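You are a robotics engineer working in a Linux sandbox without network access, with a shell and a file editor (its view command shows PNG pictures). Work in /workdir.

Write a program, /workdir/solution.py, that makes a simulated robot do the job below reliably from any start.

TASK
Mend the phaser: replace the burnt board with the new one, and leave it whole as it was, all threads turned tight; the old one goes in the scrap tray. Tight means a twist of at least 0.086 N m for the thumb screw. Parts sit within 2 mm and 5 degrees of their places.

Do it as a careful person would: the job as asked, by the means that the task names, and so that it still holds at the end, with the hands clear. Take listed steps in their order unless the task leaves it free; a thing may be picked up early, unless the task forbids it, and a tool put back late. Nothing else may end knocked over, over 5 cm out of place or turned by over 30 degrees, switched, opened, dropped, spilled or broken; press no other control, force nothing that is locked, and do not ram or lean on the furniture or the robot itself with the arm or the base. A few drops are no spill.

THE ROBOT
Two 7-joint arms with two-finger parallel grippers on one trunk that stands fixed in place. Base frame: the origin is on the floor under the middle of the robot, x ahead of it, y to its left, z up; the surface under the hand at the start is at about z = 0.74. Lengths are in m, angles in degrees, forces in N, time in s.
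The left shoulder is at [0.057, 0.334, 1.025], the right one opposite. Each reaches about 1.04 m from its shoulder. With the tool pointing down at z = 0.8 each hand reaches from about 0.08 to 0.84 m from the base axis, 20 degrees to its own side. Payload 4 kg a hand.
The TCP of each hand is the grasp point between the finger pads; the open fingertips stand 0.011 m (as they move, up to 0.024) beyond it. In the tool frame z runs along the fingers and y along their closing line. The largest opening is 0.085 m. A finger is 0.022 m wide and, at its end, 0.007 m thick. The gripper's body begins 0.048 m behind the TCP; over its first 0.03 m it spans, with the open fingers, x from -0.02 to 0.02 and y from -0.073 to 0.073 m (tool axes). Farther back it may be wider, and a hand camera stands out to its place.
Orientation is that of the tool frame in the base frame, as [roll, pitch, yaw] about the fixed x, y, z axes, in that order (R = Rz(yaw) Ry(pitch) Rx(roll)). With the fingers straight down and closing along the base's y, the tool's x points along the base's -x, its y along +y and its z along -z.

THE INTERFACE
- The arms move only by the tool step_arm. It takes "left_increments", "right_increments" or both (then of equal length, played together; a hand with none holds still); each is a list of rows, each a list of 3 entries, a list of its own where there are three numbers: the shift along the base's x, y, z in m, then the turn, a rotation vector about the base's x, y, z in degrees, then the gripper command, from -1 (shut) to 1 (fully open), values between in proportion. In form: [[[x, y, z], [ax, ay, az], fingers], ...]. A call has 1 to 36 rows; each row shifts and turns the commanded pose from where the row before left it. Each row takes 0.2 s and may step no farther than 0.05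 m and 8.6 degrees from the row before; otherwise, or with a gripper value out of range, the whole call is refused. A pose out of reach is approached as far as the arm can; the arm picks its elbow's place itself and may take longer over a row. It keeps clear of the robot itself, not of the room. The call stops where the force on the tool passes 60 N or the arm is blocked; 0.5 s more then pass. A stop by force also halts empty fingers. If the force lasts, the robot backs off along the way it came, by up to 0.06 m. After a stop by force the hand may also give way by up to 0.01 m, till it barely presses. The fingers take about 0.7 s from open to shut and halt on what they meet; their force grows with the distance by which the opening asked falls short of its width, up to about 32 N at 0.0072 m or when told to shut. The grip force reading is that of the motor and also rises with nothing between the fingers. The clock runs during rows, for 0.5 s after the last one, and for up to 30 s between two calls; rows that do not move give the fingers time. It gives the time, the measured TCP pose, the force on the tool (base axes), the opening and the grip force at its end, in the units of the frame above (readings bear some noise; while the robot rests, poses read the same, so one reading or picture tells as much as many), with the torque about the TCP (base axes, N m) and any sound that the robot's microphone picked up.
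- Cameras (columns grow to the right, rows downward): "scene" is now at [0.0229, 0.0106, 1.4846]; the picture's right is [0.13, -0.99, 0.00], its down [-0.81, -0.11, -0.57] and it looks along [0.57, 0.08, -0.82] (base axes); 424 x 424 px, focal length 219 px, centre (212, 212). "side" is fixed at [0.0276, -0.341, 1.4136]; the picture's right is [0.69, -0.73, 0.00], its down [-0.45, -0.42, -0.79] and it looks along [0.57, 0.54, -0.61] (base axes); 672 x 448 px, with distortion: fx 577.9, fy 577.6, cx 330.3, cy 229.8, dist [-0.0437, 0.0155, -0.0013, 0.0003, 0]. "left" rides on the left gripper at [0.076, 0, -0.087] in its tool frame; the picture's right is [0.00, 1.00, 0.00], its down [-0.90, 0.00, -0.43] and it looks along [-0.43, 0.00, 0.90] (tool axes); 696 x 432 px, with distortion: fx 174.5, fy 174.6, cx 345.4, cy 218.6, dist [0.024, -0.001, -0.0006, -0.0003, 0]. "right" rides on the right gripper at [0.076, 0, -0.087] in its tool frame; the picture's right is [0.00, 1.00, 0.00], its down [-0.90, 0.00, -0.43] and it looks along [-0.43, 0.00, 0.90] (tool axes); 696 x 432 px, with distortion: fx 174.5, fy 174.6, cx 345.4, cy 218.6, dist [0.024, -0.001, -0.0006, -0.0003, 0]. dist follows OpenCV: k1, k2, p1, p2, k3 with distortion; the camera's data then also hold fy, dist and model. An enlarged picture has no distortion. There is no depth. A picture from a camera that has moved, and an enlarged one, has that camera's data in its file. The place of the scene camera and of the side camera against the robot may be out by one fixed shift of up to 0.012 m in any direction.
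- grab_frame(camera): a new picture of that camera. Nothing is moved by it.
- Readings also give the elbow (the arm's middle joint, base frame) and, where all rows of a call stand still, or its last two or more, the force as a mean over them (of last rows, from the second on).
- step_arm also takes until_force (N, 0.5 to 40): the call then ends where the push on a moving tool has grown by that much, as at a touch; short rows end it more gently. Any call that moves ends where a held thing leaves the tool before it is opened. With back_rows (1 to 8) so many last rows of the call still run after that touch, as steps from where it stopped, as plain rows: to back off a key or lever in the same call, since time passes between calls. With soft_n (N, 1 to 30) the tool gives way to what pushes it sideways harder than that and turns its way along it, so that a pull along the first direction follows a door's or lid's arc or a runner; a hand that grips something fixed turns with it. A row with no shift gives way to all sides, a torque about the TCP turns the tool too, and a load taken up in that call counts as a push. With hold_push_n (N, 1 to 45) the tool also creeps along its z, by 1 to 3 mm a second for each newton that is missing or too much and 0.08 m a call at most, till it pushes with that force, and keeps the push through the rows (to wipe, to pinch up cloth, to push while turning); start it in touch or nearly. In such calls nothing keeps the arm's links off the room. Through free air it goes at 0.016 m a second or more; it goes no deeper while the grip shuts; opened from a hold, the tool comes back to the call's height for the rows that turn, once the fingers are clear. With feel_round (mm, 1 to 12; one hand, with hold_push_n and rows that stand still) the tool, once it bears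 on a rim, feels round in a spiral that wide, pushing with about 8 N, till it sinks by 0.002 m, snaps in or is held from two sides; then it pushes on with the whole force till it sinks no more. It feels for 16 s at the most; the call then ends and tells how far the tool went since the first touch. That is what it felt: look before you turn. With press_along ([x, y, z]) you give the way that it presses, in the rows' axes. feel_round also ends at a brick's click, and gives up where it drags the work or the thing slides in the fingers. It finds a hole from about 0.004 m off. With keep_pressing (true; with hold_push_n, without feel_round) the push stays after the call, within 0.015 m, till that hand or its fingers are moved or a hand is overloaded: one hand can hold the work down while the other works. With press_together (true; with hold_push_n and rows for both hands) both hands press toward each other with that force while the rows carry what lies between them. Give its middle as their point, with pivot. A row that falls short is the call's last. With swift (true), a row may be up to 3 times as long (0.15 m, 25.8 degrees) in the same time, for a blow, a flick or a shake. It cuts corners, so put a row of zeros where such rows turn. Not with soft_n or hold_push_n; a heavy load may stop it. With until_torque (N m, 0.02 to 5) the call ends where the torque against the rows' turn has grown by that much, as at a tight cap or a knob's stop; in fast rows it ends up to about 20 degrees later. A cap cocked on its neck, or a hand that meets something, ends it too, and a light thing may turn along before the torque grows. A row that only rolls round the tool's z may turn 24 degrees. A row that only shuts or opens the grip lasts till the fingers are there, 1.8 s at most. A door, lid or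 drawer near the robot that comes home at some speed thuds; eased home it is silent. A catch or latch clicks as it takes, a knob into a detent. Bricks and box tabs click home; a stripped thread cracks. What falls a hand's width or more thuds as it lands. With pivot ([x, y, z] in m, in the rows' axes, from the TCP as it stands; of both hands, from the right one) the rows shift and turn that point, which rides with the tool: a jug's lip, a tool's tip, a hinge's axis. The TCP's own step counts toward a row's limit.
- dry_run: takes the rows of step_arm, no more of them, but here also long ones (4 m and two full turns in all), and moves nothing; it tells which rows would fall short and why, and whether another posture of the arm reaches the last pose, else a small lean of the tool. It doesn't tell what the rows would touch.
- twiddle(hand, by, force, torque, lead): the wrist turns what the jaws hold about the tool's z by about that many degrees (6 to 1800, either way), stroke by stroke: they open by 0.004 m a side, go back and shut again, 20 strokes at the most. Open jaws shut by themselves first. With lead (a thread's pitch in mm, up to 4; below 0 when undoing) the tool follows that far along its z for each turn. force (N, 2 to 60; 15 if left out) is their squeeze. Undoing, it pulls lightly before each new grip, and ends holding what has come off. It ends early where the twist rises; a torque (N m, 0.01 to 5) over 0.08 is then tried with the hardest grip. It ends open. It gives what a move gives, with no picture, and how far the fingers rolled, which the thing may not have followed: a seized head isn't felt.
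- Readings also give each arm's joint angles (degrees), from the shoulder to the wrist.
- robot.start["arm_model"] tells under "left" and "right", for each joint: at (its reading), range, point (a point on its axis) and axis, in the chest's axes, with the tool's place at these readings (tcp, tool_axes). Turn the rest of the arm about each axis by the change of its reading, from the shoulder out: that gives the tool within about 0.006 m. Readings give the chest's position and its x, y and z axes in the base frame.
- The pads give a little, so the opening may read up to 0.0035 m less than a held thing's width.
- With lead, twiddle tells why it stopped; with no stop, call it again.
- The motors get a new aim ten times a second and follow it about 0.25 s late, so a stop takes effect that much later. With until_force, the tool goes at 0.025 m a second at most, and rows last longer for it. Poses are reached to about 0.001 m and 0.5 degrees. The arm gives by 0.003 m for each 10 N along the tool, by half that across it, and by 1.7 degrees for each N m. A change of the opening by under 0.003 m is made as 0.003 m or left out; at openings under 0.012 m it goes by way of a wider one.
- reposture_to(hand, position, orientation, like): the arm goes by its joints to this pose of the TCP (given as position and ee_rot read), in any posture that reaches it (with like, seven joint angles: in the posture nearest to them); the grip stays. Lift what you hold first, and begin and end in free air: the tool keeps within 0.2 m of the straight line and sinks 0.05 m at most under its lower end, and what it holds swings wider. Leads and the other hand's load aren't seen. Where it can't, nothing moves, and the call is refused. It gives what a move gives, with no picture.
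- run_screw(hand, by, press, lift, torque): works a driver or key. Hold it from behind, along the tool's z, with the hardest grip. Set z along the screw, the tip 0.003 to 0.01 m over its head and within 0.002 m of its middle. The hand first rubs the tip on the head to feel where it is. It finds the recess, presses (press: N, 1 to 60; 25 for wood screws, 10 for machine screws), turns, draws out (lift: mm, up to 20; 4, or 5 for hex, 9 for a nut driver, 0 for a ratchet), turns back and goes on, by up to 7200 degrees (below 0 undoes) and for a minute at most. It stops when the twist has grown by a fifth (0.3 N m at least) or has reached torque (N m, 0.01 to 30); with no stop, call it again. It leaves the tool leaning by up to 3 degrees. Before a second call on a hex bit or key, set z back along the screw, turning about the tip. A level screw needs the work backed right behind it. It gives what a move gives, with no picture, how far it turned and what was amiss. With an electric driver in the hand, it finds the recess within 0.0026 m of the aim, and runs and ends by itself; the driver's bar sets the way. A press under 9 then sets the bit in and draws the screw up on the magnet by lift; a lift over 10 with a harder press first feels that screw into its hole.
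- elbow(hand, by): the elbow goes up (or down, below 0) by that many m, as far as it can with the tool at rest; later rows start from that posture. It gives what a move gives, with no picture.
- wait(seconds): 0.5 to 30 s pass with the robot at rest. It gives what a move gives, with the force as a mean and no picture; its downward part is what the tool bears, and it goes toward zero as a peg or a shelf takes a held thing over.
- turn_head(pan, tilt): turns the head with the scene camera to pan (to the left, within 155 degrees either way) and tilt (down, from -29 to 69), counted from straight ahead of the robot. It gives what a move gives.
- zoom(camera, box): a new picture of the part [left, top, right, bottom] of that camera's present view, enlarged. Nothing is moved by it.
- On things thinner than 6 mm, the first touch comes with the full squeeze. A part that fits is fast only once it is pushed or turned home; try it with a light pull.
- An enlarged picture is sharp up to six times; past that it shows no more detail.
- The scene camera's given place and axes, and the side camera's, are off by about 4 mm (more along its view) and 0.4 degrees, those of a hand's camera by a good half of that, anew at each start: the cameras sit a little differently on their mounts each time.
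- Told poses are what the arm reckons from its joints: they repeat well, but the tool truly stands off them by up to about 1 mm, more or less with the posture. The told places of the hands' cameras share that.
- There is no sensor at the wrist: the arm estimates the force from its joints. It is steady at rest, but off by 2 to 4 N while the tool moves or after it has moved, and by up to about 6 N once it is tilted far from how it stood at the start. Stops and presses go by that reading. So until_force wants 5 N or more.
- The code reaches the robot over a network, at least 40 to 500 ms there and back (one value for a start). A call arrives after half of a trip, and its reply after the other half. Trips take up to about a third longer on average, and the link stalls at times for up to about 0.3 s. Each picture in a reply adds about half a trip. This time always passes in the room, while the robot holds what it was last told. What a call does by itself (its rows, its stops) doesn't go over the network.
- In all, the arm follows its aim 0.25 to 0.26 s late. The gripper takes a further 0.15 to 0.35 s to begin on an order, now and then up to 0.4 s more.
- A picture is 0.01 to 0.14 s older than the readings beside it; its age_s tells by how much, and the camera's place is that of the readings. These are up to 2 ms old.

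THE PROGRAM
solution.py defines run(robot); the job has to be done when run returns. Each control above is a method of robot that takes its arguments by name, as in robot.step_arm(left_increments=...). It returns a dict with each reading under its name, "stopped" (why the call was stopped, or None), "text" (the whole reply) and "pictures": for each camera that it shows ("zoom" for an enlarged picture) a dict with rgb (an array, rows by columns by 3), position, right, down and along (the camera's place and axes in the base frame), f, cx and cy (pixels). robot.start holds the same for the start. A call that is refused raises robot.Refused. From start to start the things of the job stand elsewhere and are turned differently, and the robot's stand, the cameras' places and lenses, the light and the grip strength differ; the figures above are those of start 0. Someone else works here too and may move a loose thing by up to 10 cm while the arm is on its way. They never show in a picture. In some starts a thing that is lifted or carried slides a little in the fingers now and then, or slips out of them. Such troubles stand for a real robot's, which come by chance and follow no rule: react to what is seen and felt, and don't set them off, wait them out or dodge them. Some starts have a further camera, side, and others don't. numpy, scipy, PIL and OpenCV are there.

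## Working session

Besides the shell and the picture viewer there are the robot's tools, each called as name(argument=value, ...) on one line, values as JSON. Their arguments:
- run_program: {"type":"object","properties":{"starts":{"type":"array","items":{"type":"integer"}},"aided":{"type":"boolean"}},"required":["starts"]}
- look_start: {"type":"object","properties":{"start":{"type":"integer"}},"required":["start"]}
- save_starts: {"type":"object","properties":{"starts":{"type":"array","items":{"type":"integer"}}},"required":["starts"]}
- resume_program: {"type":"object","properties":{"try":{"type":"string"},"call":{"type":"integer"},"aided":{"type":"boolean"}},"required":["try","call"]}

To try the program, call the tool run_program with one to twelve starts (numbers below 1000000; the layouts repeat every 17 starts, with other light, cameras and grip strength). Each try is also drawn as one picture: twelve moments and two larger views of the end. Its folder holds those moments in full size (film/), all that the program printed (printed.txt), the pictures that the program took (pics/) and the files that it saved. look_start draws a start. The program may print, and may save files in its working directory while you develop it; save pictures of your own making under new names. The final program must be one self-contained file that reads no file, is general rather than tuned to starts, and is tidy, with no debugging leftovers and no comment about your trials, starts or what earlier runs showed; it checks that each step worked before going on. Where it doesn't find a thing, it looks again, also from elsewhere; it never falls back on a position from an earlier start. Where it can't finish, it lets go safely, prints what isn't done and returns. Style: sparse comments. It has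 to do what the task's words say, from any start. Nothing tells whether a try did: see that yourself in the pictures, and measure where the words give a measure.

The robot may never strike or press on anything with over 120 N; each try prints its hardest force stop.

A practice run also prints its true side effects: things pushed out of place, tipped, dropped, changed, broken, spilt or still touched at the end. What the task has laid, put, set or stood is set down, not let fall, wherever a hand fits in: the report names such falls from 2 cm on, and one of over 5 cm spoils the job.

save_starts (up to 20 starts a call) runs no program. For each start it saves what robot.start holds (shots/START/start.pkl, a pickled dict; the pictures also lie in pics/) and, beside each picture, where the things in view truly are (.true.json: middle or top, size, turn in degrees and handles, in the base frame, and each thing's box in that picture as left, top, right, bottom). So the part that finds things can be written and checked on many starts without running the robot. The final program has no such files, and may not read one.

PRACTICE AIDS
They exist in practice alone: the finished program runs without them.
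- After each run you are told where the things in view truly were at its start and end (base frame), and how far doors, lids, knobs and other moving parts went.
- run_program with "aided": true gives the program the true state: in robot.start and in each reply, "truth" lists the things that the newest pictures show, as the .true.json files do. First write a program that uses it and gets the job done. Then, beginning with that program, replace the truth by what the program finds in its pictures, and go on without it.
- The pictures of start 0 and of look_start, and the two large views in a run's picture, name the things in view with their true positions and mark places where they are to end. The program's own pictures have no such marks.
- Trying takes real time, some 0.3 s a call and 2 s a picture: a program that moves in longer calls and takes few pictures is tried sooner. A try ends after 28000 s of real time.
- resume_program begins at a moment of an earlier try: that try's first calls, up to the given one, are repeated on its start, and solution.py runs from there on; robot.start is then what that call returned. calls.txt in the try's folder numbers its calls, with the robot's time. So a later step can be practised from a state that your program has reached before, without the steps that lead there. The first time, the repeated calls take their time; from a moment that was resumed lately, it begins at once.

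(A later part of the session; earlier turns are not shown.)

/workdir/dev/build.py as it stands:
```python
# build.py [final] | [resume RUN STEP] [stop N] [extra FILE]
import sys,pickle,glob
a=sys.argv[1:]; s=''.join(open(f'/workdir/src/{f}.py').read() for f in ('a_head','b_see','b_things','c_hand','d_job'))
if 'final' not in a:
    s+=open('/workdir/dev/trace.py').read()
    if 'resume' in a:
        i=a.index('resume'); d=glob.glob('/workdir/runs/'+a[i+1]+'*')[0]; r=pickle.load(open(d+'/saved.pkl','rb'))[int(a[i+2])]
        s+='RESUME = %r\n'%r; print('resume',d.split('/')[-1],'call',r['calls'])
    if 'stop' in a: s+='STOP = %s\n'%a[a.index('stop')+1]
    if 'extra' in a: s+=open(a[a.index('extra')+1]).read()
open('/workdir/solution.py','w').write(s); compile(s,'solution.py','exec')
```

run_program(starts=[143,144,145,146,147,148,149,150,151,152,153,154])

```text
start 143: the program ran to its end; ended at 878 s after 360 calls; force stops 0; side effects: none; picture: runs/084_start143/film.png
truly, at the start (base frame, m): back plate middle [0.55, -0.01, 0.813], turned -90.0 degrees; new board middle [0.391, 0.035, 0.752], turned 162.0 degrees; thumb screw middle [0.55, 0.043, 0.813], turned -90.0 degrees; thumb screw middle [0.55, -0.062, 0.813], turned -90.0 degrees; scrap top [0.612, -0.193, 0.744], turned -90.0 degrees; pole piece middle [0.532, -0.296, 0.759], turned -90.0 degrees; screw block middle [0.505, -0.18, 0.749], turned -90.0 degrees; pole piece middle [0.568, -0.296, 0.759], turned -90.0 degrees; pole piece middle [0.532, -0.328, 0.759], turned -90.0 degrees; pole piece middle [0.568, -0.328, 0.759], turned -90.0 degrees; pole piece middle [0.532, -0.36, 0.759], turned -90.0 degrees; scrap tray middle [0.612, -0.193, 0.751], turned -90.0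 degrees; pole piece middle [0.568, -0.36, 0.759], turned -90.0 degrees; pole block middle [0.55, -0.344, 0.748], turned -90.0 degrees; pole piece middle [0.532, -0.392, 0.759], turned -90.0 degrees; phaser pedal middle [0.55, -0.01, 0.783], turned -90.0 degrees
truly, at the end (base frame, m): back plate middle [0.55, -0.009, 0.813], turned -90.0 degrees; new board middle [0.55, 0.005, 0.792], turned -90.0 degrees; thumb screw middle [0.549, 0.043, 0.813], turned 51.0 degrees; thumb screw middle [0.55, -0.062, 0.813], turned 34.0 degrees; burnt board middle [0.609, -0.193, 0.756], turned -90.0 degrees; scrap top [0.612, -0.193, 0.744], turned -90.0 degrees; bone top nut middle [0.515, 0.401, 0.753], turned 0.0 degrees; pole piece middle [0.532, -0.36, 0.759], turned -90.0 degrees; bush nut middle [0.495, 0.449, 0.752], turned -39.0 degrees; pole piece middle [0.532, -0.392, 0.759], turned -90.0 degrees; pole piece middle [0.532, -0.328, 0.759], turned -90.0 degrees; pole piece middle [0.532, -0.296, 0.759], turned -90.0 degrees; bush washer middle [0.533, 0.449, 0.757], turned -90.0 degrees; bush nut middle [0.495, 0.491, 0.752], turned -56.0 degrees; pole piece middle [0.568, -0.36, 0.759], turned -90.0 degrees; pole block middle [0.55, -0.344, 0.748], turned -90.0 degrees
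ran through at 878 s

start 144: the program ran to its end; ended at 909 s after 369 calls; force stops 0; side effects: none; picture: runs/084_start144/film.png
truly, at the start (base frame, m): back plate middle [0.55, -0.11, 0.813], turned -90.0 degrees; new board middle [0.425, -0.056, 0.752], turned 94.0 degrees; thumb screw middle [0.55, -0.057, 0.813], turned -90.0 degrees; thumb screw middle [0.55, -0.162, 0.813], turned -90.0 degrees; scrap top [0.612, -0.293, 0.744], turned -90.0 degrees; pole piece middle [0.532, -0.396, 0.759], turned -90.0 degrees; pole piece middle [0.532, -0.428, 0.759], turned -90.0 degrees; pole piece middle [0.568, -0.396, 0.759], turned -90.0 degrees; screw block middle [0.505, -0.28, 0.749], turned -90.0 degrees; pole piece middle [0.568, -0.428, 0.759], turned -90.0 degrees; pole piece middle [0.532, -0.46, 0.759], turned -90.0 degrees; pole piece middle [0.568, -0.46, 0.759], turned -90.0 degrees; pole block middle [0.55, -0.444, 0.748], turned -90.0 degrees; pole piece middle [0.532, -0.492, 0.759], turned -90.0 degrees; pole piece middle [0.568, -0.492, 0.759], turned -90.0 degrees; scrap tray middle [0.612, -0.293, 0.751], turned -90.0 degrees
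truly, at the end (base frame, m): back plate middle [0.55, -0.109, 0.813], turned -90.0 degrees; new board middle [0.55, -0.095, 0.792], turned -89.0 degrees; thumb screw middle [0.549, -0.057, 0.813], turned 54.0 degrees; thumb screw middle [0.55, -0.162, 0.813], turned 50.0 degrees; burnt board middle [0.61, -0.293, 0.756], turned -90.0 degrees; scrap top [0.612, -0.293, 0.744], turned -90.0 degrees; ukulele neck middle [0.41, 0.498, 0.767], turned -90.0 degrees; bush nut middle [0.495, 0.349, 0.752], turned -39.0 degrees; bush nut middle [0.495, 0.391, 0.752], turned -56.0 degrees; neck stand middle [0.41, 0.482, 0.748], turned -90.0 degrees; bush nut middle [0.495, 0.433, 0.752], turned -73.0 degrees; pole piece middle [0.532, -0.396, 0.759], turned -90.0 degrees; bone top nut middle [0.515, 0.301, 0.753], turned 0.0 degrees; bush washer middle [0.533, 0.349, 0.757], turned -90.0 degrees; bush washer middle [0.533, 0.391, 0.757], turned -90.0 degrees; screw block middle [0.505, -0.279, 0.749], turned -90.0 degrees
ran through at 909 s

start 145: the program ran to its end; ended at 956 s after 354 calls; force stops 0; side effects: none; picture: runs/084_start145/film.png
truly, at the start (base frame, m): back plate middle [0.7, -0.11, 0.813], turned -90.0 degrees; new board middle [0.602, 0.044, 0.752], turned 147.0 degrees; thumb screw middle [0.7, -0.057, 0.813], turned -90.0 degrees; thumb screw middle [0.7, -0.162, 0.813], turned -90.0 degrees; scrap top [0.762, -0.293, 0.744], turned -90.0 degrees; screw block middle [0.655, -0.28, 0.749], turned -90.0 degrees; pole piece middle [0.682, -0.396, 0.759], turned -90.0 degrees; phaser pedal middle [0.7, -0.11, 0.783], turned -90.0 degrees; pole piece middle [0.682, -0.428, 0.759], turned -90.0 degrees; pole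 piece middle [0.718, -0.396, 0.759], turned -90.0 degrees; pole piece middle [0.682, -0.46, 0.759], turned -90.0 degrees; pole piece middle [0.718, -0.428, 0.759], turned -90.0 degrees; pole block middle [0.7, -0.444, 0.748], turned -90.0 degrees; scrap tray middle [0.762, -0.293, 0.751], turned -90.0 degrees; pole piece middle [0.682, -0.492, 0.759], turned -90.0 degrees; pole piece middle [0.718, -0.46, 0.759], turned -90.0 degrees
truly, at the end (base frame, m): back plate middle [0.7, -0.109, 0.813], turned -90.0 degrees; new board middle [0.7, -0.095, 0.792], turned -89.0 degrees; thumb screw middle [0.699, -0.057, 0.813], turned 50.0 degrees; thumb screw middle [0.7, -0.162, 0.813], turned 44.0 degrees; burnt board middle [0.761, -0.292, 0.756], turned -90.0 degrees; scrap top [0.763, -0.293, 0.744], turned -90.0 degrees; ukulele neck middle [0.56, 0.498, 0.767], turned -90.0 degrees; neck stand middle [0.56, 0.482, 0.748], turned -90.0 degrees; bush nut middle [0.645, 0.349, 0.752], turned -39.0 degrees; bush nut middle [0.645, 0.391, 0.752], turned -56.0 degrees; bush nut middle [0.645, 0.433, 0.752], turned -73.0 degrees; bush nut middle [0.645, 0.475, 0.752], turned -90.0 degrees; screw block middle [0.655, -0.279, 0.749], turned -90.0 degrees; bone top nut middle [0.665, 0.301, 0.753], turned 0.0 degrees; fittings board middle [0.665, 0.385, 0.748], turned -90.0 degrees; pole piece middle [0.682, -0.396, 0.759], turned -90.0 degrees
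ran through at 956 s

start 146: the program ran to its end; ended at 1083 s after 439 calls; force stops 0; side effects: none; picture: runs/084_start146/film.png
truly, at the start (base frame, m): back plate middle [0.7, -0.06, 0.813], turned -90.0 degrees; new board middle [0.716, 0.142, 0.752], turned -166.0 degrees; thumb screw middle [0.7, -0.007, 0.813], turned -90.0 degrees; thumb screw middle [0.7, -0.113, 0.813], turned -90.0 degrees; scrap top [0.762, -0.243, 0.744], turned -90.0 degrees; screw block middle [0.655, -0.23, 0.749], turned -90.0 degrees
truly, at the end (base frame, m): back plate middle [0.7, -0.059, 0.813], turned -90.0 degrees; new board middle [0.699, -0.046, 0.792], turned -90.0 degrees; thumb screw middle [0.699, -0.007, 0.813], turned 53.0 degrees; thumb screw middle [0.7, -0.112, 0.813], turned 28.0 degrees; burnt board middle [0.76, -0.243, 0.756], turned -90.0 degrees; scrap top [0.762, -0.243, 0.744], turned -90.0 degrees; ukulele neck middle [0.56, 0.548, 0.767], turned -90.0 degrees; neck stand middle [0.56, 0.532, 0.748], turned -90.0 degrees; bush nut middle [0.645, 0.399, 0.752], turned -39.0 degrees; bush nut middle [0.645, 0.441, 0.752], turned -56.0 degrees; bone top nut middle [0.665, 0.351, 0.753], turned 0.0 degrees; bush nut middle [0.645, 0.483, 0.752], turned -73.0 degrees; pole piece middle [0.682, -0.346, 0.759], turned -90.0 degrees; pole piece middle [0.682, -0.378, 0.759], turned -90.0 degrees; pole piece middle [0.682, -0.41, 0.759], turned -90.0 degrees; bush washer middle [0.683, 0.399, 0.757], turned -90.0 degrees
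ran through at 1083 s

start 147: the program ran to its end; ended at 943 s after 387 calls; force stops 0; side effects: none; picture: runs/084_start147/film.png
truly, at the start (base frame, m): back plate middle [0.55, -0.06, 0.813], turned -90.0 degrees; new board middle [0.363, 0.048, 0.752], turned -108.0 degrees; thumb screw middle [0.55, -0.007, 0.813], turned -90.0 degrees; thumb screw middle [0.55, -0.112, 0.813], turned -90.0 degrees; scrap top [0.612, -0.243, 0.744], turned -90.0 degrees; screw block middle [0.505, -0.23, 0.749], turned -90.0 degrees; pole piece middle [0.532, -0.346, 0.759], turned -90.0 degrees; phaser pedal middle [0.55, -0.06, 0.783], turned -90.0 degrees; pole piece middle [0.568, -0.346, 0.759], turned -90.0 degrees; pole piece middle [0.532, -0.378, 0.759], turned -90.0 degrees; scrap tray middle [0.612, -0.243, 0.751], turned -90.0 degrees; pole piece middle [0.568, -0.378, 0.759], turned -90.0 degrees; pole piece middle [0.532, -0.41, 0.759], turned -90.0 degrees; pole block middle [0.55, -0.394, 0.748], turned -90.0 degrees; pole piece middle [0.568, -0.41, 0.759], turned -90.0 degrees; pole piece middle [0.532, -0.442, 0.759], turned -90.0 degrees
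truly, at the end (base frame, m): back plate middle [0.55, -0.06, 0.813], turned -90.0 degrees; new board middle [0.55, -0.046, 0.792], turned -90.0 degrees; thumb screw middle [0.549, -0.007, 0.813], turned 38.0 degrees; thumb screw middle [0.55, -0.112, 0.813], turned 41.0 degrees; burnt board middle [0.61, -0.243, 0.756], turned -97.0 degrees; scrap top [0.612, -0.243, 0.744], turned -90.0 degrees; bush nut middle [0.495, 0.399, 0.752], turned -39.0 degrees; bone top nut middle [0.515, 0.351, 0.753], turned 0.0 degrees; bush nut middle [0.495, 0.441, 0.752], turned -56.0 degrees; pole piece middle [0.532, -0.346, 0.759], turned -90.0 degrees; pole piece middle [0.532, -0.378, 0.759], turned -90.0 degrees; ukulele neck middle [0.41, 0.548, 0.767], turned -90.0 degrees; pole piece middle [0.532, -0.41, 0.759], turned -90.0 degrees; bush washer middle [0.533, 0.399, 0.757], turned -90.0 degrees; pole piece middle [0.532, -0.442, 0.759], turned -90.0 degrees; bush nut middle [0.495, 0.483, 0.752], turned -73.0 degrees
ran through at 943 s

start 148: the program ran to its end; ended at 1049 s after 369 calls; force stops 0; side effects: none; picture: runs/084_start148/film.png
truly, at the start (base frame, m): back plate middle [0.6, -0.06, 0.813], turned -90.0 degrees; new board middle [0.681, 0.182, 0.752], turned 56.0 degrees; thumb screw middle [0.6, -0.007, 0.813], turned -90.0 degrees; thumb screw middle [0.6, -0.112, 0.813], turned -90.0 degrees; scrap top [0.662, -0.243, 0.744], turned -90.0 degrees; screw block middle [0.555, -0.23, 0.749], turned -90.0 degrees; pole piece middle [0.582, -0.346, 0.759], turned -90.0 degrees; phaser pedal middle [0.6, -0.06, 0.783], turned -90.0 degrees; pole piece middle [0.618, -0.346, 0.759], turned -90.0 degrees; pole piece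 middle [0.582, -0.378, 0.759], turned -90.0 degrees; bone top nut middle [0.565, 0.351, 0.753], turned 0.0 degrees; pole piece middle [0.618, -0.378, 0.759], turned -90.0 degrees; scrap tray middle [0.662, -0.243, 0.751], turned -90.0 degrees; pole piece middle [0.582, -0.41, 0.759], turned -90.0 degrees; pole block middle [0.6, -0.394, 0.748], turned -90.0 degrees; pole piece middle [0.618, -0.41, 0.759], turned -90.0 degrees
truly, at the end (base frame, m): back plate middle [0.599, -0.06, 0.813], turned -90.0 degrees; new board middle [0.599, -0.046, 0.792], turned -91.0 degrees; thumb screw middle [0.599, -0.007, 0.813], turned 50.0 degrees; thumb screw middle [0.6, -0.112, 0.813], turned 28.0 degrees; burnt board middle [0.659, -0.244, 0.756], turned -97.0 degrees; scrap top [0.662, -0.243, 0.744], turned -90.0 degrees; ukulele neck middle [0.46, 0.548, 0.767], turned -90.0 degrees; bush nut middle [0.545, 0.399, 0.752], turned -39.0 degrees; bush nut middle [0.545, 0.441, 0.752], turned -56.0 degrees; bone top nut middle [0.565, 0.351, 0.753], turned 0.0 degrees; neck stand middle [0.46, 0.532, 0.748], turned -90.0 degrees; pole piece middle [0.582, -0.346, 0.759], turned -90.0 degrees; pole piece middle [0.582, -0.378, 0.759], turned -90.0 degrees; pole piece middle [0.582, -0.41, 0.759], turned -90.0 degrees; bush washer middle [0.583, 0.399, 0.757], turned -90.0 degrees; bush nut middle [0.545, 0.483, 0.752], turned -73.0 degrees
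ran through at 1049 s

start 149: the program ran to its end; ended at 944 s after 357 calls; force stops 0; side effects: none; picture: runs/084_start149/film.png
truly, at the start (base frame, m): back plate middle [0.65, 0.09, 0.813], turned -90.0 degrees; new board middle [0.506, 0.11, 0.752], turned -31.0 degrees; thumb screw middle [0.65, 0.143, 0.813], turned -90.0 degrees; thumb screw middle [0.65, 0.038, 0.813], turned -90.0 degrees; scrap top [0.712, -0.093, 0.744], turned -90.0 degrees; phaser pedal middle [0.65, 0.09, 0.783], turned -90.0 degrees; screw block middle [0.605, -0.08, 0.749], turned -90.0 degrees; pole piece middle [0.632, -0.196, 0.759], turned -90.0 degrees; bone top nut middle [0.615, 0.501, 0.753], turned 0.0 degrees; pole piece middle [0.632, -0.228, 0.759], turned -90.0 degrees; pole piece middle [0.668, -0.196, 0.759], turned -90.0 degrees; pole piece middle [0.632, -0.26, 0.759], turned -90.0 degrees; pole piece middle [0.668, -0.228, 0.759], turned -90.0 degrees; bush nut middle [0.595, 0.549, 0.752], turned -39.0 degrees
truly, at the end (base frame, m): back plate middle [0.65, 0.09, 0.813], turned -90.0 degrees; new board middle [0.65, 0.104, 0.792], turned -89.0 degrees; thumb screw middle [0.649, 0.143, 0.813], turned 144.0 degrees; thumb screw middle [0.65, 0.038, 0.813], turned 45.0 degrees; burnt board middle [0.709, -0.093, 0.756], turned -90.0 degrees; scrap top [0.712, -0.093, 0.744], turned -90.0 degrees; pole piece middle [0.632, -0.292, 0.759], turned -90.0 degrees; pole piece middle [0.632, -0.26, 0.759], turned -90.0 degrees; bone top nut middle [0.615, 0.501, 0.753], turned 0.0 degrees; pole piece middle [0.632, -0.228, 0.759], turned -90.0 degrees; bush nut middle [0.595, 0.549, 0.752], turned -39.0 degrees; pole piece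 middle [0.668, -0.292, 0.759], turned -90.0 degrees; pole piece middle [0.632, -0.196, 0.759], turned -90.0 degrees; pole block middle [0.65, -0.244, 0.748], turned -90.0 degrees; pole piece middle [0.668, -0.26, 0.759], turned -90.0 degrees; bush washer middle [0.633, 0.549, 0.757], turned -90.0 degrees
ran through at 944 s

start 150: the program ran to its end; ended at 961 s after 355 calls; force stops 0; side effects: none; picture: runs/084_start150/film.png
truly, at the start (base frame, m): back plate middle [0.6, -0.01, 0.813], turned -90.0 degrees; new board middle [0.578, 0.14, 0.752], turned 51.0 degrees; thumb screw middle [0.6, 0.043, 0.813], turned -90.0 degrees; thumb screw middle [0.6, -0.063, 0.813], turned -90.0 degrees; scrap top [0.662, -0.193, 0.744], turned -90.0 degrees; screw block middle [0.555, -0.18, 0.749], turned -90.0 degrees; pole piece middle [0.582, -0.296, 0.759], turned -90.0 degrees; pole piece middle [0.582, -0.328, 0.759], turned -90.0 degrees; phaser pedal middle [0.6, -0.01, 0.783], turned -90.0 degrees; pole piece middle [0.618, -0.296, 0.759], turned -90.0 degrees; pole piece middle [0.582, -0.36, 0.759], turned -90.0 degrees; pole piece middle [0.618, -0.328, 0.759], turned -90.0 degrees; pole block middle [0.6, -0.344, 0.748], turned -90.0 degrees; pole piece middle [0.582, -0.392, 0.759], turned -90.0 degrees; pole piece middle [0.618, -0.36, 0.759], turned -90.0 degrees; scrap tray middle [0.662, -0.193, 0.751], turned -90.0 degrees
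truly, at the end (base frame, m): back plate middle [0.6, -0.01, 0.813], turned -90.0 degrees; new board middle [0.6, 0.004, 0.792], turned -90.0 degrees; thumb screw middle [0.599, 0.042, 0.813], turned 59.0 degrees; thumb screw middle [0.6, -0.063, 0.813], turned 49.0 degrees; burnt board middle [0.66, -0.193, 0.756], turned -83.0 degrees; scrap top [0.662, -0.193, 0.744], turned -90.0 degrees; bush nut middle [0.545, 0.449, 0.752], turned -39.0 degrees; bone top nut middle [0.565, 0.401, 0.753], turned 0.0 degrees; pole piece middle [0.582, -0.36, 0.759], turned -90.0 degrees; pole piece middle [0.582, -0.392, 0.759], turned -90.0 degrees; pole piece middle [0.582, -0.328, 0.759], turned -90.0 degrees; pole piece middle [0.582, -0.296, 0.759], turned -90.0 degrees; bush nut middle [0.545, 0.491, 0.752], turned -56.0 degrees; ukulele neck middle [0.46, 0.598, 0.767], turned -90.0 degrees; bush washer middle [0.583, 0.449, 0.757], turned -90.0 degrees; pole block middle [0.6, -0.344, 0.748], turned -90.0 degrees
ran through at 961 s

start 151: the program ran to its end; ended at 945 s after 365 calls; force stops 0; side effects: none; picture: runs/084_start151/film.png
truly, at the start (base frame, m): back plate middle [0.6, -0.01, 0.813], turned -90.0 degrees; new board middle [0.655, 0.186, 0.752], turned -120.0 degrees; thumb screw middle [0.6, 0.043, 0.813], turned -90.0 degrees; thumb screw middle [0.6, -0.062, 0.813], turned -90.0 degrees; scrap top [0.662, -0.193, 0.744], turned -90.0 degrees; screw block middle [0.555, -0.18, 0.749], turned -90.0 degrees; phaser pedal middle [0.6, -0.01, 0.783], turned -90.0 degrees; pole piece middle [0.582, -0.296, 0.759], turned -90.0 degrees; pole piece middle [0.582, -0.328, 0.759], turned -90.0 degrees; pole piece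 middle [0.618, -0.296, 0.759], turned -90.0 degrees; scrap tray middle [0.662, -0.193, 0.751], turned -90.0 degrees; pole piece middle [0.618, -0.328, 0.759], turned -90.0 degrees; pole piece middle [0.582, -0.36, 0.759], turned -90.0 degrees; pole block middle [0.6, -0.344, 0.748], turned -90.0 degrees; pole piece middle [0.618, -0.36, 0.759], turned -90.0 degrees; pole piece middle [0.582, -0.392, 0.759], turned -90.0 degrees
truly, at the end (base frame, m): back plate middle [0.599, -0.01, 0.813], turned -90.0 degrees; new board middle [0.599, 0.004, 0.792], turned -90.0 degrees; thumb screw middle [0.599, 0.042, 0.813], turned 48.0 degrees; thumb screw middle [0.6, -0.063, 0.813], turned 46.0 degrees; burnt board middle [0.66, -0.193, 0.756], turned -90.0 degrees; scrap top [0.662, -0.193, 0.744], turned -90.0 degrees; bush nut middle [0.545, 0.449, 0.752], turned -39.0 degrees; bone top nut middle [0.565, 0.401, 0.753], turned 0.0 degrees; pole piece middle [0.582, -0.36, 0.759], turned -90.0 degrees; pole piece middle [0.582, -0.392, 0.759], turned -90.0 degrees; pole piece middle [0.582, -0.328, 0.759], turned -90.0 degrees; pole piece middle [0.582, -0.296, 0.759], turned -90.0 degrees; bush nut middle [0.545, 0.491, 0.752], turned -56.0 degrees; ukulele neck middle [0.46, 0.598, 0.767], turned -90.0 degrees; bush washer middle [0.583, 0.449, 0.757], turned -90.0 degrees; pole block middle [0.6, -0.344, 0.748], turned -90.0 degrees
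ran through at 945 s

start 152: the program ran to its end; ended at 977 s after 386 calls; force stops 0; side effects: none; picture: runs/084_start152/film.png
truly, at the start (base frame, m): back plate middle [0.55, -0.01, 0.813], turned -90.0 degrees; new board middle [0.43, 0.026, 0.752], turned 76.0 degrees; thumb screw middle [0.55, 0.043, 0.813], turned -90.0 degrees; thumb screw middle [0.55, -0.062, 0.813], turned -90.0 degrees; scrap top [0.612, -0.193, 0.744], turned -90.0 degrees; pole piece middle [0.532, -0.296, 0.759], turned -90.0 degrees; pole piece middle [0.532, -0.328, 0.759], turned -90.0 degrees; pole piece middle [0.568, -0.296, 0.759], turned -90.0 degrees; pole piece middle [0.532, -0.36, 0.759], turned -90.0 degrees; pole piece middle [0.568, -0.328, 0.759], turned -90.0 degrees; screw block middle [0.505, -0.18, 0.749], turned -90.0 degrees; pole piece middle [0.568, -0.36, 0.759], turned -90.0 degrees; pole block middle [0.55, -0.344, 0.748], turned -90.0 degrees; phaser pedal middle [0.55, -0.01, 0.783], turned -90.0 degrees; pole piece middle [0.532, -0.392, 0.759], turned -90.0 degrees; pole piece middle [0.568, -0.392, 0.759], turned -90.0 degrees
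truly, at the end (base frame, m): back plate middle [0.55, -0.01, 0.813], turned -90.0 degrees; new board middle [0.55, 0.004, 0.792], turned -90.0 degrees; thumb screw middle [0.549, 0.043, 0.813], turned 50.0 degrees; thumb screw middle [0.55, -0.062, 0.813], turned 33.0 degrees; burnt board middle [0.61, -0.193, 0.756], turned -90.0 degrees; scrap top [0.612, -0.193, 0.744], turned -90.0 degrees; bone top nut middle [0.515, 0.401, 0.753], turned 0.0 degrees; pole piece middle [0.532, -0.36, 0.759], turned -90.0 degrees; bush nut middle [0.495, 0.449, 0.752], turned -39.0 degrees; pole piece middle [0.532, -0.328, 0.759], turned -90.0 degrees; pole piece middle [0.532, -0.392, 0.759], turned -90.0 degrees; pole piece middle [0.532, -0.296, 0.759], turned -90.0 degrees; bush washer middle [0.533, 0.449, 0.757], turned -90.0 degrees; bush nut middle [0.495, 0.491, 0.752], turned -56.0 degrees; pole piece middle [0.568, -0.36, 0.759], turned -90.0 degrees; pole block middle [0.55, -0.344, 0.748], turned -90.0 degrees
ran through at 977 s

start 153: the program ran to its end; ended at 989 s after 368 calls; force stops 0; side effects: none; picture: runs/084_start153/film.png
truly, at the start (base frame, m): back plate middle [0.55, 0.04, 0.813], turned -90.0 degrees; new board middle [0.582, 0.253, 0.752], turned 123.0 degrees; thumb screw middle [0.55, 0.093, 0.813], turned -90.0 degrees; thumb screw middle [0.55, -0.013, 0.813], turned -90.0 degrees; scrap top [0.612, -0.143, 0.744], turned -90.0 degrees; pole piece middle [0.532, -0.246, 0.759], turned -90.0 degrees; screw block middle [0.505, -0.13, 0.749], turned -90.0 degrees; phaser pedal middle [0.55, 0.04, 0.783], turned -90.0 degrees; pole piece middle [0.532, -0.278, 0.759], turned -90.0 degrees; pole piece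 middle [0.568, -0.246, 0.759], turned -90.0 degrees; pole piece middle [0.532, -0.31, 0.759], turned -90.0 degrees; pole piece middle [0.568, -0.278, 0.759], turned -90.0 degrees; pole block middle [0.55, -0.294, 0.748], turned -90.0 degrees; pole piece middle [0.568, -0.31, 0.759], turned -90.0 degrees; pole piece middle [0.532, -0.342, 0.759], turned -90.0 degrees; scrap tray middle [0.612, -0.143, 0.751], turned -90.0 degrees
truly, at the end (base frame, m): back plate middle [0.549, 0.039, 0.813], turned -90.0 degrees; new board middle [0.549, 0.054, 0.792], turned -89.0 degrees; thumb screw middle [0.549, 0.092, 0.813], turned 56.0 degrees; thumb screw middle [0.55, -0.013, 0.813], turned 36.0 degrees; burnt board middle [0.611, -0.145, 0.756], turned -90.0 degrees; scrap top [0.612, -0.143, 0.744], turned -90.0 degrees; pole piece middle [0.532, -0.342, 0.759], turned -90.0 degrees; pole piece middle [0.532, -0.31, 0.759], turned -90.0 degrees; bone top nut middle [0.515, 0.451, 0.753], turned 0.0 degrees; pole piece middle [0.532, -0.278, 0.759], turned -90.0 degrees; bush nut middle [0.495, 0.499, 0.752], turned -39.0 degrees; pole piece middle [0.532, -0.246, 0.759], turned -90.0 degrees; pole piece middle [0.568, -0.342, 0.759], turned -90.0 degrees; pole piece middle [0.568, -0.31, 0.759], turned -90.0 degrees; pole block middle [0.55, -0.294, 0.748], turned -90.0 degrees; pole piece middle [0.568, -0.278, 0.759], turned -90.0 degrees
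ran through at 989 s

start 154: the program ran to its end; ended at 882 s after 352 calls; force stops 0; side effects: none; picture: runs/084_start154/film.png
truly, at the start (base frame, m): back plate middle [0.65, -0.06, 0.813], turned -90.0 degrees; new board middle [0.7, 0.105, 0.752], turned -19.0 degrees; thumb screw middle [0.65, -0.007, 0.813], turned -90.0 degrees; thumb screw middle [0.65, -0.112, 0.813], turned -90.0 degrees; scrap top [0.712, -0.243, 0.744], turned -90.0 degrees; bone top nut middle [0.615, 0.351, 0.753], turned 0.0 degrees; bush nut middle [0.595, 0.399, 0.752], turned -39.0 degrees; bush washer middle [0.633, 0.399, 0.757], turned -90.0 degrees; phaser pedal middle [0.65, -0.06, 0.783], turned -90.0 degrees; screw block middle [0.605, -0.23, 0.749], turned -90.0 degrees; pole piece middle [0.632, -0.346, 0.759], turned -90.0 degrees; pole piece middle [0.632, -0.378, 0.759], turned -90.0 degrees; bush nut middle [0.595, 0.441, 0.752], turned -56.0 degrees; pole piece middle [0.632, -0.41, 0.759], turned -90.0 degrees; bush washer middle [0.633, 0.441, 0.757], turned -90.0 degrees; fittings board middle [0.615, 0.435, 0.748], turned -90.0 degrees
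truly, at the end (base frame, m): back plate middle [0.65, -0.059, 0.813], turned -89.0 degrees; new board middle [0.65, -0.045, 0.792], turned -90.0 degrees; thumb screw middle [0.649, -0.007, 0.813], turned 49.0 degrees; thumb screw middle [0.65, -0.112, 0.813], turned 29.0 degrees; burnt board middle [0.71, -0.243, 0.756], turned -90.0 degrees; scrap top [0.713, -0.243, 0.744], turned -90.0 degrees; ukulele neck middle [0.51, 0.548, 0.767], turned -90.0 degrees; bush nut middle [0.595, 0.399, 0.752], turned -39.0 degrees; neck stand middle [0.51, 0.532, 0.748], turned -90.0 degrees; bush nut middle [0.595, 0.441, 0.752], turned -56.0 degrees; bone top nut middle [0.615, 0.351, 0.753], turned 0.0 degrees; pole piece middle [0.632, -0.346, 0.759], turned -90.0 degrees; pole piece middle [0.632, -0.378, 0.759], turned -90.0 degrees; bush nut middle [0.595, 0.483, 0.752], turned -73.0 degrees; pole piece middle [0.632, -0.41, 0.759], turned -90.0 degrees; bush washer middle [0.633, 0.399, 0.757], turned -90.0 degrees
ran through at 882 s
```

```bash
cd /workdir; python dev/dg.py 084 | sed -E 's/s0 home [rl] [^;]*;?//'
```

```text
084_start143 probes 0.4 0.6 -1.1 -1.0 (0.2) -0.1 -0.6 -0.5 | 
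084_start144 probes -0.3 0.6 -1.0 -1.2 (0.3) -0.3 -0.5 -0.5 |  s6 slid [-0.1, 1.4, -0.6, 0.3]
084_start145 probes 1.4 0.4 -1.2 -1.1 (0.5) -0.3 -0.7 -0.8 | 
084_start146 probes 0.9 -0.0 -1.0 -1.1 (0.2) 0.1 -0.4 -0.5 | s1 LOST in insert (thumb screw <654.2 -251.4 771.0 y0.3>); s1 retrieve_screw; s1 again; s1 again; s3 LOST in set_down (back plate <605.7 -61.9 835.5 y0.1>); s3 retrieve; s3 find; s3 find; s3 find; s3 retrieve; s3 again; s8 slid [-1.5, -0.1, 0.0, 0.0]
084_start147 probes 0.3 1.2 -1.1 -0.9 (0.2) -0.6 -0.9 -0.7 | s6 LOST in put_plate_on (back plate <506.6 -64.7 835.9 y0.2>); s6 retrieve; s6 again
084_start148 probes 0.1 0.5 -0.7 -0.6 (0.3) -0.1 -0.5 -0.6 | 
084_start149 probes -0.1 0.1 -0.8 -0.9 (0.0) 0.1 -0.4 -0.5 | 
084_start150 probes -0.1 1.1 -1.2 -1.0 (0.3) -0.4 -0.7 -0.6 | s7 slid [-1.8, 0.7, 0.0, 0.0]
084_start151 probes 0.1 -0.0 -0.8 -0.8 (0.3) -0.2 -0.6 -0.6 | 
084_start152 probes 0.5 0.3 -1.1 -1.2 (0.3) -0.3 -0.6 -0.4 | s5 pick x0 False; s5 again
084_start153 probes 0.2 0.1 -0.7 -0.5 (0.0) -0.1 -0.6 -0.3 | s8 slid [-0.6, -1.5, 0.0, 0.0]
084_start154 probes 0.5 0.3 -0.8 -0.9 (0.1) 0.1 -0.5 -0.4 | s5 slid [0.2, 0.3, 0.0, -6.3]
```

```bash
cd /workdir && awk '/=== STEP 1/,/=== STEP 2/' runs/084_start146/log.txt | grep -v "settled\|home \|spot\|fit v\|until_force" | cut -c1-150 | sed -n 9,45p; awk '/=== STEP 3/,/=== STEP 4/' runs/084_start146/log.txt | grep -v "settled\|home \|until_force\|both_sides\|-> (v" | cut -c1-150 | sed -n 9,60p
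```

```text
   69 #48    strokes  R 8 -1
  176 #57    * r {'hand': 'right', 'by': -720, 'lead': -0.7} [ 699.6 -112.4  823.3] [179.9, 0.4, -170.3] F [1.1, -0.2, 0.0] w 0.0168 fingers rolled: -
  176 #59    head v9 <699.3 -112.2 821.1 y9.7> from <699.7 -112.4 821.1 y9.7>
  179 #61   park_screw  R -1
  179 #61    carry_to  R screw block -0.022 0 0.045
  181 #63    -> <654.5 -251.8 758.0 y0.0>
  181 #63    check_grip  R
  181 #64     head v11 <650.7 -251.5 803.5 y0.0> from <650.8 -251.8 803.5 y0.0>
  181 #64    -> True
  181 #64    insert  R <654.5 -251.8 758.0 y0.0> 0.009 0.0045
  183 #65     * r {} [ 654.4 -252.   773.2] [179.9, 0.4, -179.7] F [1.3, -0.2, 0.4] w 0.0 stopped in row 5 (right hand): the held thing left the tool;
  183 #65     LOST in insert (thumb screw <654.2 -251.4 771.0 y0.3>)
  183 #65    LOST in park_screw (thumb screw <654.2 -251.4 771.0 y0.3>)
  183 #65   LOST in undo_screw (thumb screw <654.2 -251.4 771.0 y0.3>)
  183 #65  retrieve_screw  -1
  183 #65   see_head  R <654.5 -251.8 758.0 y0.0> [0.0000 -0.0000]
  185 #68    head v12 <654.3 -251.6 758.0 y0.0> from <654.5 -251.8 758.0 y0.0>
  185 #68   -> <654.3 -251.6 758.0 y0.0>
  185 #68   undo_screw  -1
  185 #68   -> True
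  185 #68  -> True
  189 #70  undo_screw  -1
  189 #70  -> True
  189 #70  === STEP 2 undoing the left screw
  343 #113   pick  R back plate <699.7 -60.2 811.5 y0.0> 0.03949 [0.0000 -0.0000]
  353 #121   -> True
  353 #121   set_down  R <553.9 -62.2 746.2 y0.2>
  355 #122    * r {} [605.3 -62.2 837.8] [179.8, 0.3, -179.9] F [0.7, -0.1, 1.2] w 0.0147 stopped in row 7 (right hand): the held thing left the tool;
  355 #122    LOST in set_down (back plate <605.7 -61.9 835.5 y0.1>)
  355 #122   LOST in take_plate_off (back plate <605.7 -61.9 835.5 y0.1>)
  355 #122  retrieve  back plate back plate
  355 #122   sight  R back plate
  364 #128    triangulate ((v19 v20) back plate <605.7 -61.9 835.5 y0.1>) -> None
  364 #128    find  back plate <605.7 -61.9 746.2 y0.1>
  378 #132     spot v21 back plate <605.7 -61.9 746.2 y0.1> 0.45 -> <920.5 -194.9 746.2 y-3.4>
  380 #135     spot v22 back plate <605.7 -61.9 746.2 y0.1> 0.45 -> <743.7 -31.6 746.2 y-90.0>
  380 #135    -> <743.7 -31.6 746.2 y-90.0>
  393 #141    triangulate ((v23 v24) back plate <743.7 -31.6 746.2 y-90.0>) -> None
  393 #141    find  back plate <743.7 -31.6 746.2 y-90.0>
  408 #145     spot v25 back plate <743.7 -31.6 746.2 y-90.0> 0.45 -> <959.8 -54.0 746.2 y-26.6>
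  409 #148     spot v26 back plate <743.7 -31.6 746.2 y-90.0> 0.45 -> <959.6 -53.3 746.2 y-26.6>
  412 #151     spot v27 back plate <743.7 -31.6 746.2 y-90.0> 0.45 -> None
  414 #154     spot v28 back plate <743.7 -31.6 746.2 y-90.0> 0.45 -> <924.6 -192.6 746.2 y-2.9>
  417 #156     spot v29 back plate <743.7 -31.6 746.2 y-90.0> 0.45 -> None
  423 #159     spot v30 back plate <743.7 -31.6 746.2 y-90.0> 0.45 -> None
  426 #160   turn_over  back plate back plate
  426 #160    find  back plate <743.7 -31.6 753.0 y-90.0> 0.35
  427 #163     spot v31 back plate <743.7 -31.6 753.0 y-90.0> 0.35 -> <590.5 -45.6 753.0 y-1.4>
  427 #163    -> <590.5 -45.6 753.0 y-1.4>
  427 #163    free_spot  (R L) 0.066
  428 #166    -> [0.6019 0.1098]
  429 #167    locate  R back plate
  433 #169     spot v33 back plate <590.5 -45.6 753.0 y-1.4> 0.04 -> <591.8 -45.3 753.0 y-0.7>
  433 #169    -> <591.8 -45.3 753.0 y-0.7>
  433 #169    pick  R back plate <591.8 -45.3 753.0 y-0.7> -90.74 [0.0000 -0.0000]
  443 #177    -> True
  466 #187    set_down  L <601.9 109.8 746.2 y180.0> 0.025
  485 #195   -> False
  485 #195  -> False
  493 #198  retrieve  back plate back plate
  493 #198   sight  R back plate
  506 #204    triangulate ((v35 v36) back plate <602.8 109.0 746.2 y180.2>) -> <600.7 107.8 745.0 y0.0>
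  506 #204   -> <600.7 107.8 745.0 y0.0>
  506 #204   locate  R back plate <600.7 107.8 746.2 y0.0>
  518 #206    spot v37 back plate <600.7 107.8 746.2 y0.0> 0.04 -> <600.1 108.1 746.2 y0.0>
  518 #206    fit v37 276 <600.8 108.0 746.6 y0.5> q0.68 from <600.1 108.1 746.2 y0.0>
  518 #206   -> <600.8 108.0 746.2 y0.5>
  518 #206  -> <600.8 108.0 746.2 y0.5>
  524 #208  take_plate_off 
  524 #208  -> True
  524 #208  === STEP 4 scrapping the burnt board
```

```bash
cd /workdir && echo "REACH = 0.675" > /tmp/x.py; python dev/build.py extra /tmp/x.py; tail -2 solution.py
```

```text
        pickle.dump(PICS, open('pics.pkl', 'wb')); pickle.dump(SAVED, open('saved.pkl', 'wb'))
REACH = 0.675
```

run_program(starts=[13,9,10,6], aided=true)

```text
start 13: the program ran to its end; ended at 1036 s after 366 calls; force stops 0; side effects: none; picture: runs/085_start13/film.png
truly, at the start (base frame, m): back plate middle [0.65, 0.09, 0.813], turned -90.0 degrees; new board middle [0.506, 0.11, 0.752], turned -31.0 degrees; thumb screw middle [0.65, 0.143, 0.813], turned -90.0 degrees; thumb screw middle [0.65, 0.037, 0.813], turned -90.0 degrees; scrap top [0.712, -0.093, 0.744], turned -90.0 degrees; phaser pedal middle [0.65, 0.09, 0.783], turned -90.0 degrees; pole piece middle [0.632, -0.196, 0.759], turned -90.0 degrees; screw block middle [0.605, -0.08, 0.749], turned -90.0 degrees; pole piece middle [0.632, -0.228, 0.759], turned -90.0 degrees; pole piece middle [0.632, -0.26, 0.759], turned -90.0 degrees; pole piece middle [0.668, -0.196, 0.759], turned -90.0 degrees; bone top nut middle [0.615, 0.501, 0.753], turned 0.0 degrees; pole piece middle [0.632, -0.292, 0.759], turned -90.0 degrees; pole piece middle [0.668, -0.228, 0.759], turned -90.0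 degrees; pole block middle [0.65, -0.244, 0.748], turned -90.0 degrees; pole piece middle [0.668, -0.26, 0.759], turned -90.0 degrees
truly, at the end (base frame, m): back plate middle [0.65, 0.09, 0.813], turned -90.0 degrees; new board middle [0.65, 0.104, 0.792], turned -90.0 degrees; thumb screw middle [0.649, 0.143, 0.813], turned 137.0 degrees; thumb screw middle [0.65, 0.038, 0.813], turned 133.0 degrees; burnt board middle [0.71, -0.093, 0.756], turned -91.0 degrees; scrap top [0.713, -0.093, 0.744], turned -90.0 degrees; pole piece middle [0.632, -0.292, 0.759], turned -90.0 degrees; pole piece middle [0.632, -0.26, 0.759], turned -90.0 degrees; bone top nut middle [0.615, 0.501, 0.753], turned 0.0 degrees; pole piece middle [0.632, -0.228, 0.759], turned -90.0 degrees; bush nut middle [0.595, 0.549, 0.752], turned -39.0 degrees; pole piece middle [0.668, -0.292, 0.759], turned -90.0 degrees; pole piece middle [0.632, -0.196, 0.759], turned -90.0 degrees; pole block middle [0.65, -0.244, 0.748], turned -90.0 degrees; pole piece middle [0.668, -0.26, 0.759], turned -90.0 degrees; bush washer middle [0.633, 0.549, 0.757], turned -90.0 degrees
ran through at 1036 s

start 9: the program ran to its end; ended at 1022 s after 450 calls; force stops 0; side effects: none; picture: runs/085_start9/film.png
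truly, at the start (base frame, m): back plate middle [0.7, -0.11, 0.813], turned -90.0 degrees; new board middle [0.602, 0.044, 0.752], turned 147.0 degrees; thumb screw middle [0.7, -0.057, 0.813], turned -90.0 degrees; thumb screw middle [0.7, -0.162, 0.813], turned -90.0 degrees; scrap top [0.762, -0.293, 0.744], turned -90.0 degrees; screw block middle [0.655, -0.28, 0.749], turned -90.0 degrees; pole piece middle [0.682, -0.396, 0.759], turned -90.0 degrees; pole piece middle [0.682, -0.428, 0.759], turned -90.0 degrees; pole piece middle [0.682, -0.46, 0.759], turned -90.0 degrees; pole piece middle [0.718, -0.396, 0.759], turned -90.0 degrees; pole piece middle [0.718, -0.428, 0.759], turned -90.0 degrees; pole piece middle [0.682, -0.492, 0.759], turned -90.0 degrees; pole block middle [0.7, -0.444, 0.748], turned -90.0 degrees; phaser pedal middle [0.7, -0.11, 0.783], turned -90.0 degrees; bone top nut middle [0.665, 0.301, 0.753], turned 0.0 degrees; pole piece middle [0.718, -0.46, 0.759], turned -90.0 degrees
truly, at the end (base frame, m): back plate middle [0.7, -0.11, 0.813], turned -90.0 degrees; new board middle [0.7, -0.096, 0.792], turned -90.0 degrees; thumb screw middle [0.699, -0.058, 0.813], turned 66.0 degrees; thumb screw middle [0.7, -0.163, 0.813], turned 35.0 degrees; burnt board middle [0.763, -0.292, 0.756], turned -90.0 degrees; scrap top [0.763, -0.293, 0.744], turned -90.0 degrees; ukulele neck middle [0.56, 0.498, 0.767], turned -90.0 degrees; neck stand middle [0.56, 0.482, 0.748], turned -90.0 degrees; bush nut middle [0.645, 0.349, 0.752], turned -39.0 degrees; bush nut middle [0.645, 0.391, 0.752], turned -56.0 degrees; bush nut middle [0.645, 0.433, 0.752], turned -73.0 degrees; bush nut middle [0.645, 0.475, 0.752], turned -90.0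 degrees; bone top nut middle [0.665, 0.301, 0.753], turned 0.0 degrees; screw block middle [0.656, -0.28, 0.749], turned -91.0 degrees; fittings board middle [0.665, 0.385, 0.748], turned -90.0 degrees; pole piece middle [0.682, -0.396, 0.759], turned -90.0 degrees
ran through at 1022 s

start 10: the program ran to its end; ended at 1057 s after 447 calls; force stops 0; side effects: none; picture: runs/085_start10/film.png
truly, at the start (base frame, m): back plate middle [0.7, -0.06, 0.813], turned -90.0 degrees; new board middle [0.716, 0.142, 0.752], turned -166.0 degrees; thumb screw middle [0.7, -0.007, 0.813], turned -90.0 degrees; thumb screw middle [0.7, -0.112, 0.813], turned -90.0 degrees; scrap top [0.762, -0.243, 0.744], turned -90.0 degrees; bone top nut middle [0.665, 0.351, 0.753], turned 0.0 degrees; screw block middle [0.655, -0.23, 0.749], turned -90.0 degrees; bush nut middle [0.645, 0.399, 0.752], turned -39.0 degrees
truly, at the end (base frame, m): back plate middle [0.7, -0.061, 0.813], turned -90.0 degrees; new board middle [0.7, -0.046, 0.792], turned -90.0 degrees; thumb screw middle [0.7, -0.008, 0.813], turned 65.0 degrees; thumb screw middle [0.7, -0.113, 0.813], turned 57.0 degrees; burnt board middle [0.758, -0.243, 0.756], turned -89.0 degrees; scrap top [0.763, -0.243, 0.744], turned -90.0 degrees; ukulele neck middle [0.56, 0.548, 0.767], turned -90.0 degrees; neck stand middle [0.56, 0.532, 0.748], turned -90.0 degrees; bush nut middle [0.645, 0.399, 0.752], turned -39.0 degrees; bush nut middle [0.645, 0.441, 0.752], turned -56.0 degrees; bone top nut middle [0.665, 0.351, 0.753], turned 0.0 degrees; bush nut middle [0.645, 0.483, 0.752], turned -73.0 degrees; pole piece middle [0.682, -0.346, 0.759], turned -90.0 degrees; pole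 piece middle [0.682, -0.378, 0.759], turned -90.0 degrees; pole piece middle [0.682, -0.41, 0.759], turned -90.0 degrees; bush washer middle [0.683, 0.399, 0.757], turned -90.0 degrees
ran through at 1057 s

start 6: the program ran to its end; ended at 952 s after 363 calls; force stops 0; side effects: none; picture: runs/085_start6/film.png
truly, at the start (base frame, m): back plate middle [0.65, 0.04, 0.813], turned -90.0 degrees; new board middle [0.488, 0.09, 0.752], turned 104.0 degrees; thumb screw middle [0.65, 0.093, 0.813], turned -90.0 degrees; thumb screw middle [0.65, -0.013, 0.813], turned -90.0 degrees; scrap top [0.712, -0.143, 0.744], turned -90.0 degrees; pole piece middle [0.632, -0.246, 0.759], turned -90.0 degrees; screw block middle [0.605, -0.13, 0.749], turned -90.0 degrees; pole piece middle [0.632, -0.278, 0.759], turned -90.0 degrees; pole piece middle [0.632, -0.31, 0.759], turned -90.0 degrees; pole piece middle [0.668, -0.246, 0.759], turned -90.0 degrees; pole piece middle [0.668, -0.278, 0.759], turned -90.0 degrees; pole piece middle [0.632, -0.342, 0.759], turned -90.0 degrees; pole block middle [0.65, -0.294, 0.748], turned -90.0 degrees; pole piece middle [0.668, -0.31, 0.759], turned -90.0 degrees; pole piece middle [0.668, -0.342, 0.759], turned -90.0 degrees; scrap tray middle [0.712, -0.143, 0.751], turned -90.0 degrees
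truly, at the end (base frame, m): back plate middle [0.65, 0.039, 0.813], turned -90.0 degrees; new board middle [0.65, 0.053, 0.792], turned -90.0 degrees; thumb screw middle [0.649, 0.092, 0.813], turned 138.0 degrees; thumb screw middle [0.649, -0.013, 0.813], turned 57.0 degrees; burnt board middle [0.707, -0.142, 0.756], turned -97.0 degrees; scrap top [0.713, -0.143, 0.744], turned -90.0 degrees; pole piece middle [0.632, -0.342, 0.759], turned -90.0 degrees; pole piece middle [0.632, -0.31, 0.759], turned -90.0 degrees; bone top nut middle [0.615, 0.451, 0.753], turned 0.0 degrees; bush nut middle [0.595, 0.499, 0.752], turned -39.0 degrees; pole piece middle [0.632, -0.278, 0.759], turned -90.0 degrees; pole piece middle [0.632, -0.246, 0.759], turned -90.0 degrees; bush nut middle [0.595, 0.541, 0.752], turned -56.0 degrees; pole piece middle [0.668, -0.342, 0.759], turned -90.0 degrees; pole block middle [0.65, -0.294, 0.748], turned -90.0 degrees; bush washer middle [0.633, 0.499, 0.757], turned -90.0 degrees
ran through at 952 s
```

```bash
cd /workdir; python dev/dg.py 085 | sed -E 's/s0 home [rl] [^;]*;?//'
```

```text
085_start6 probes -0.1 0.7 -1.0 -0.9 (-0.0) -0.1 -0.4 -0.7 | 
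085_start9 probes 2.0 0.7 -0.7 -1.0 (0.5) 0.2 -0.5 -0.5 | s2 insert x7 True; s5 lay_out; s5 again; s5 pick x0 False; s5 again
085_start10 probes 1.0 0.9 -1.1 -1.0 (0.3) -0.0 -0.8 -0.6 | s1 insert x3 True; s2 slid [-2.8, -1.3, 0.0, 0.0]; s5 lay_out; s5 again; s5 lay_out; s5 again; s7 slid [0.5, -1.6, 0.0, 0.0]
085_start13 probes -0.0 -0.0 -1.0 -0.7 (0.3) 0.1 -0.4 -0.3 | s8 slid [-0.4, -1.4, 0.0, 0.0]
```

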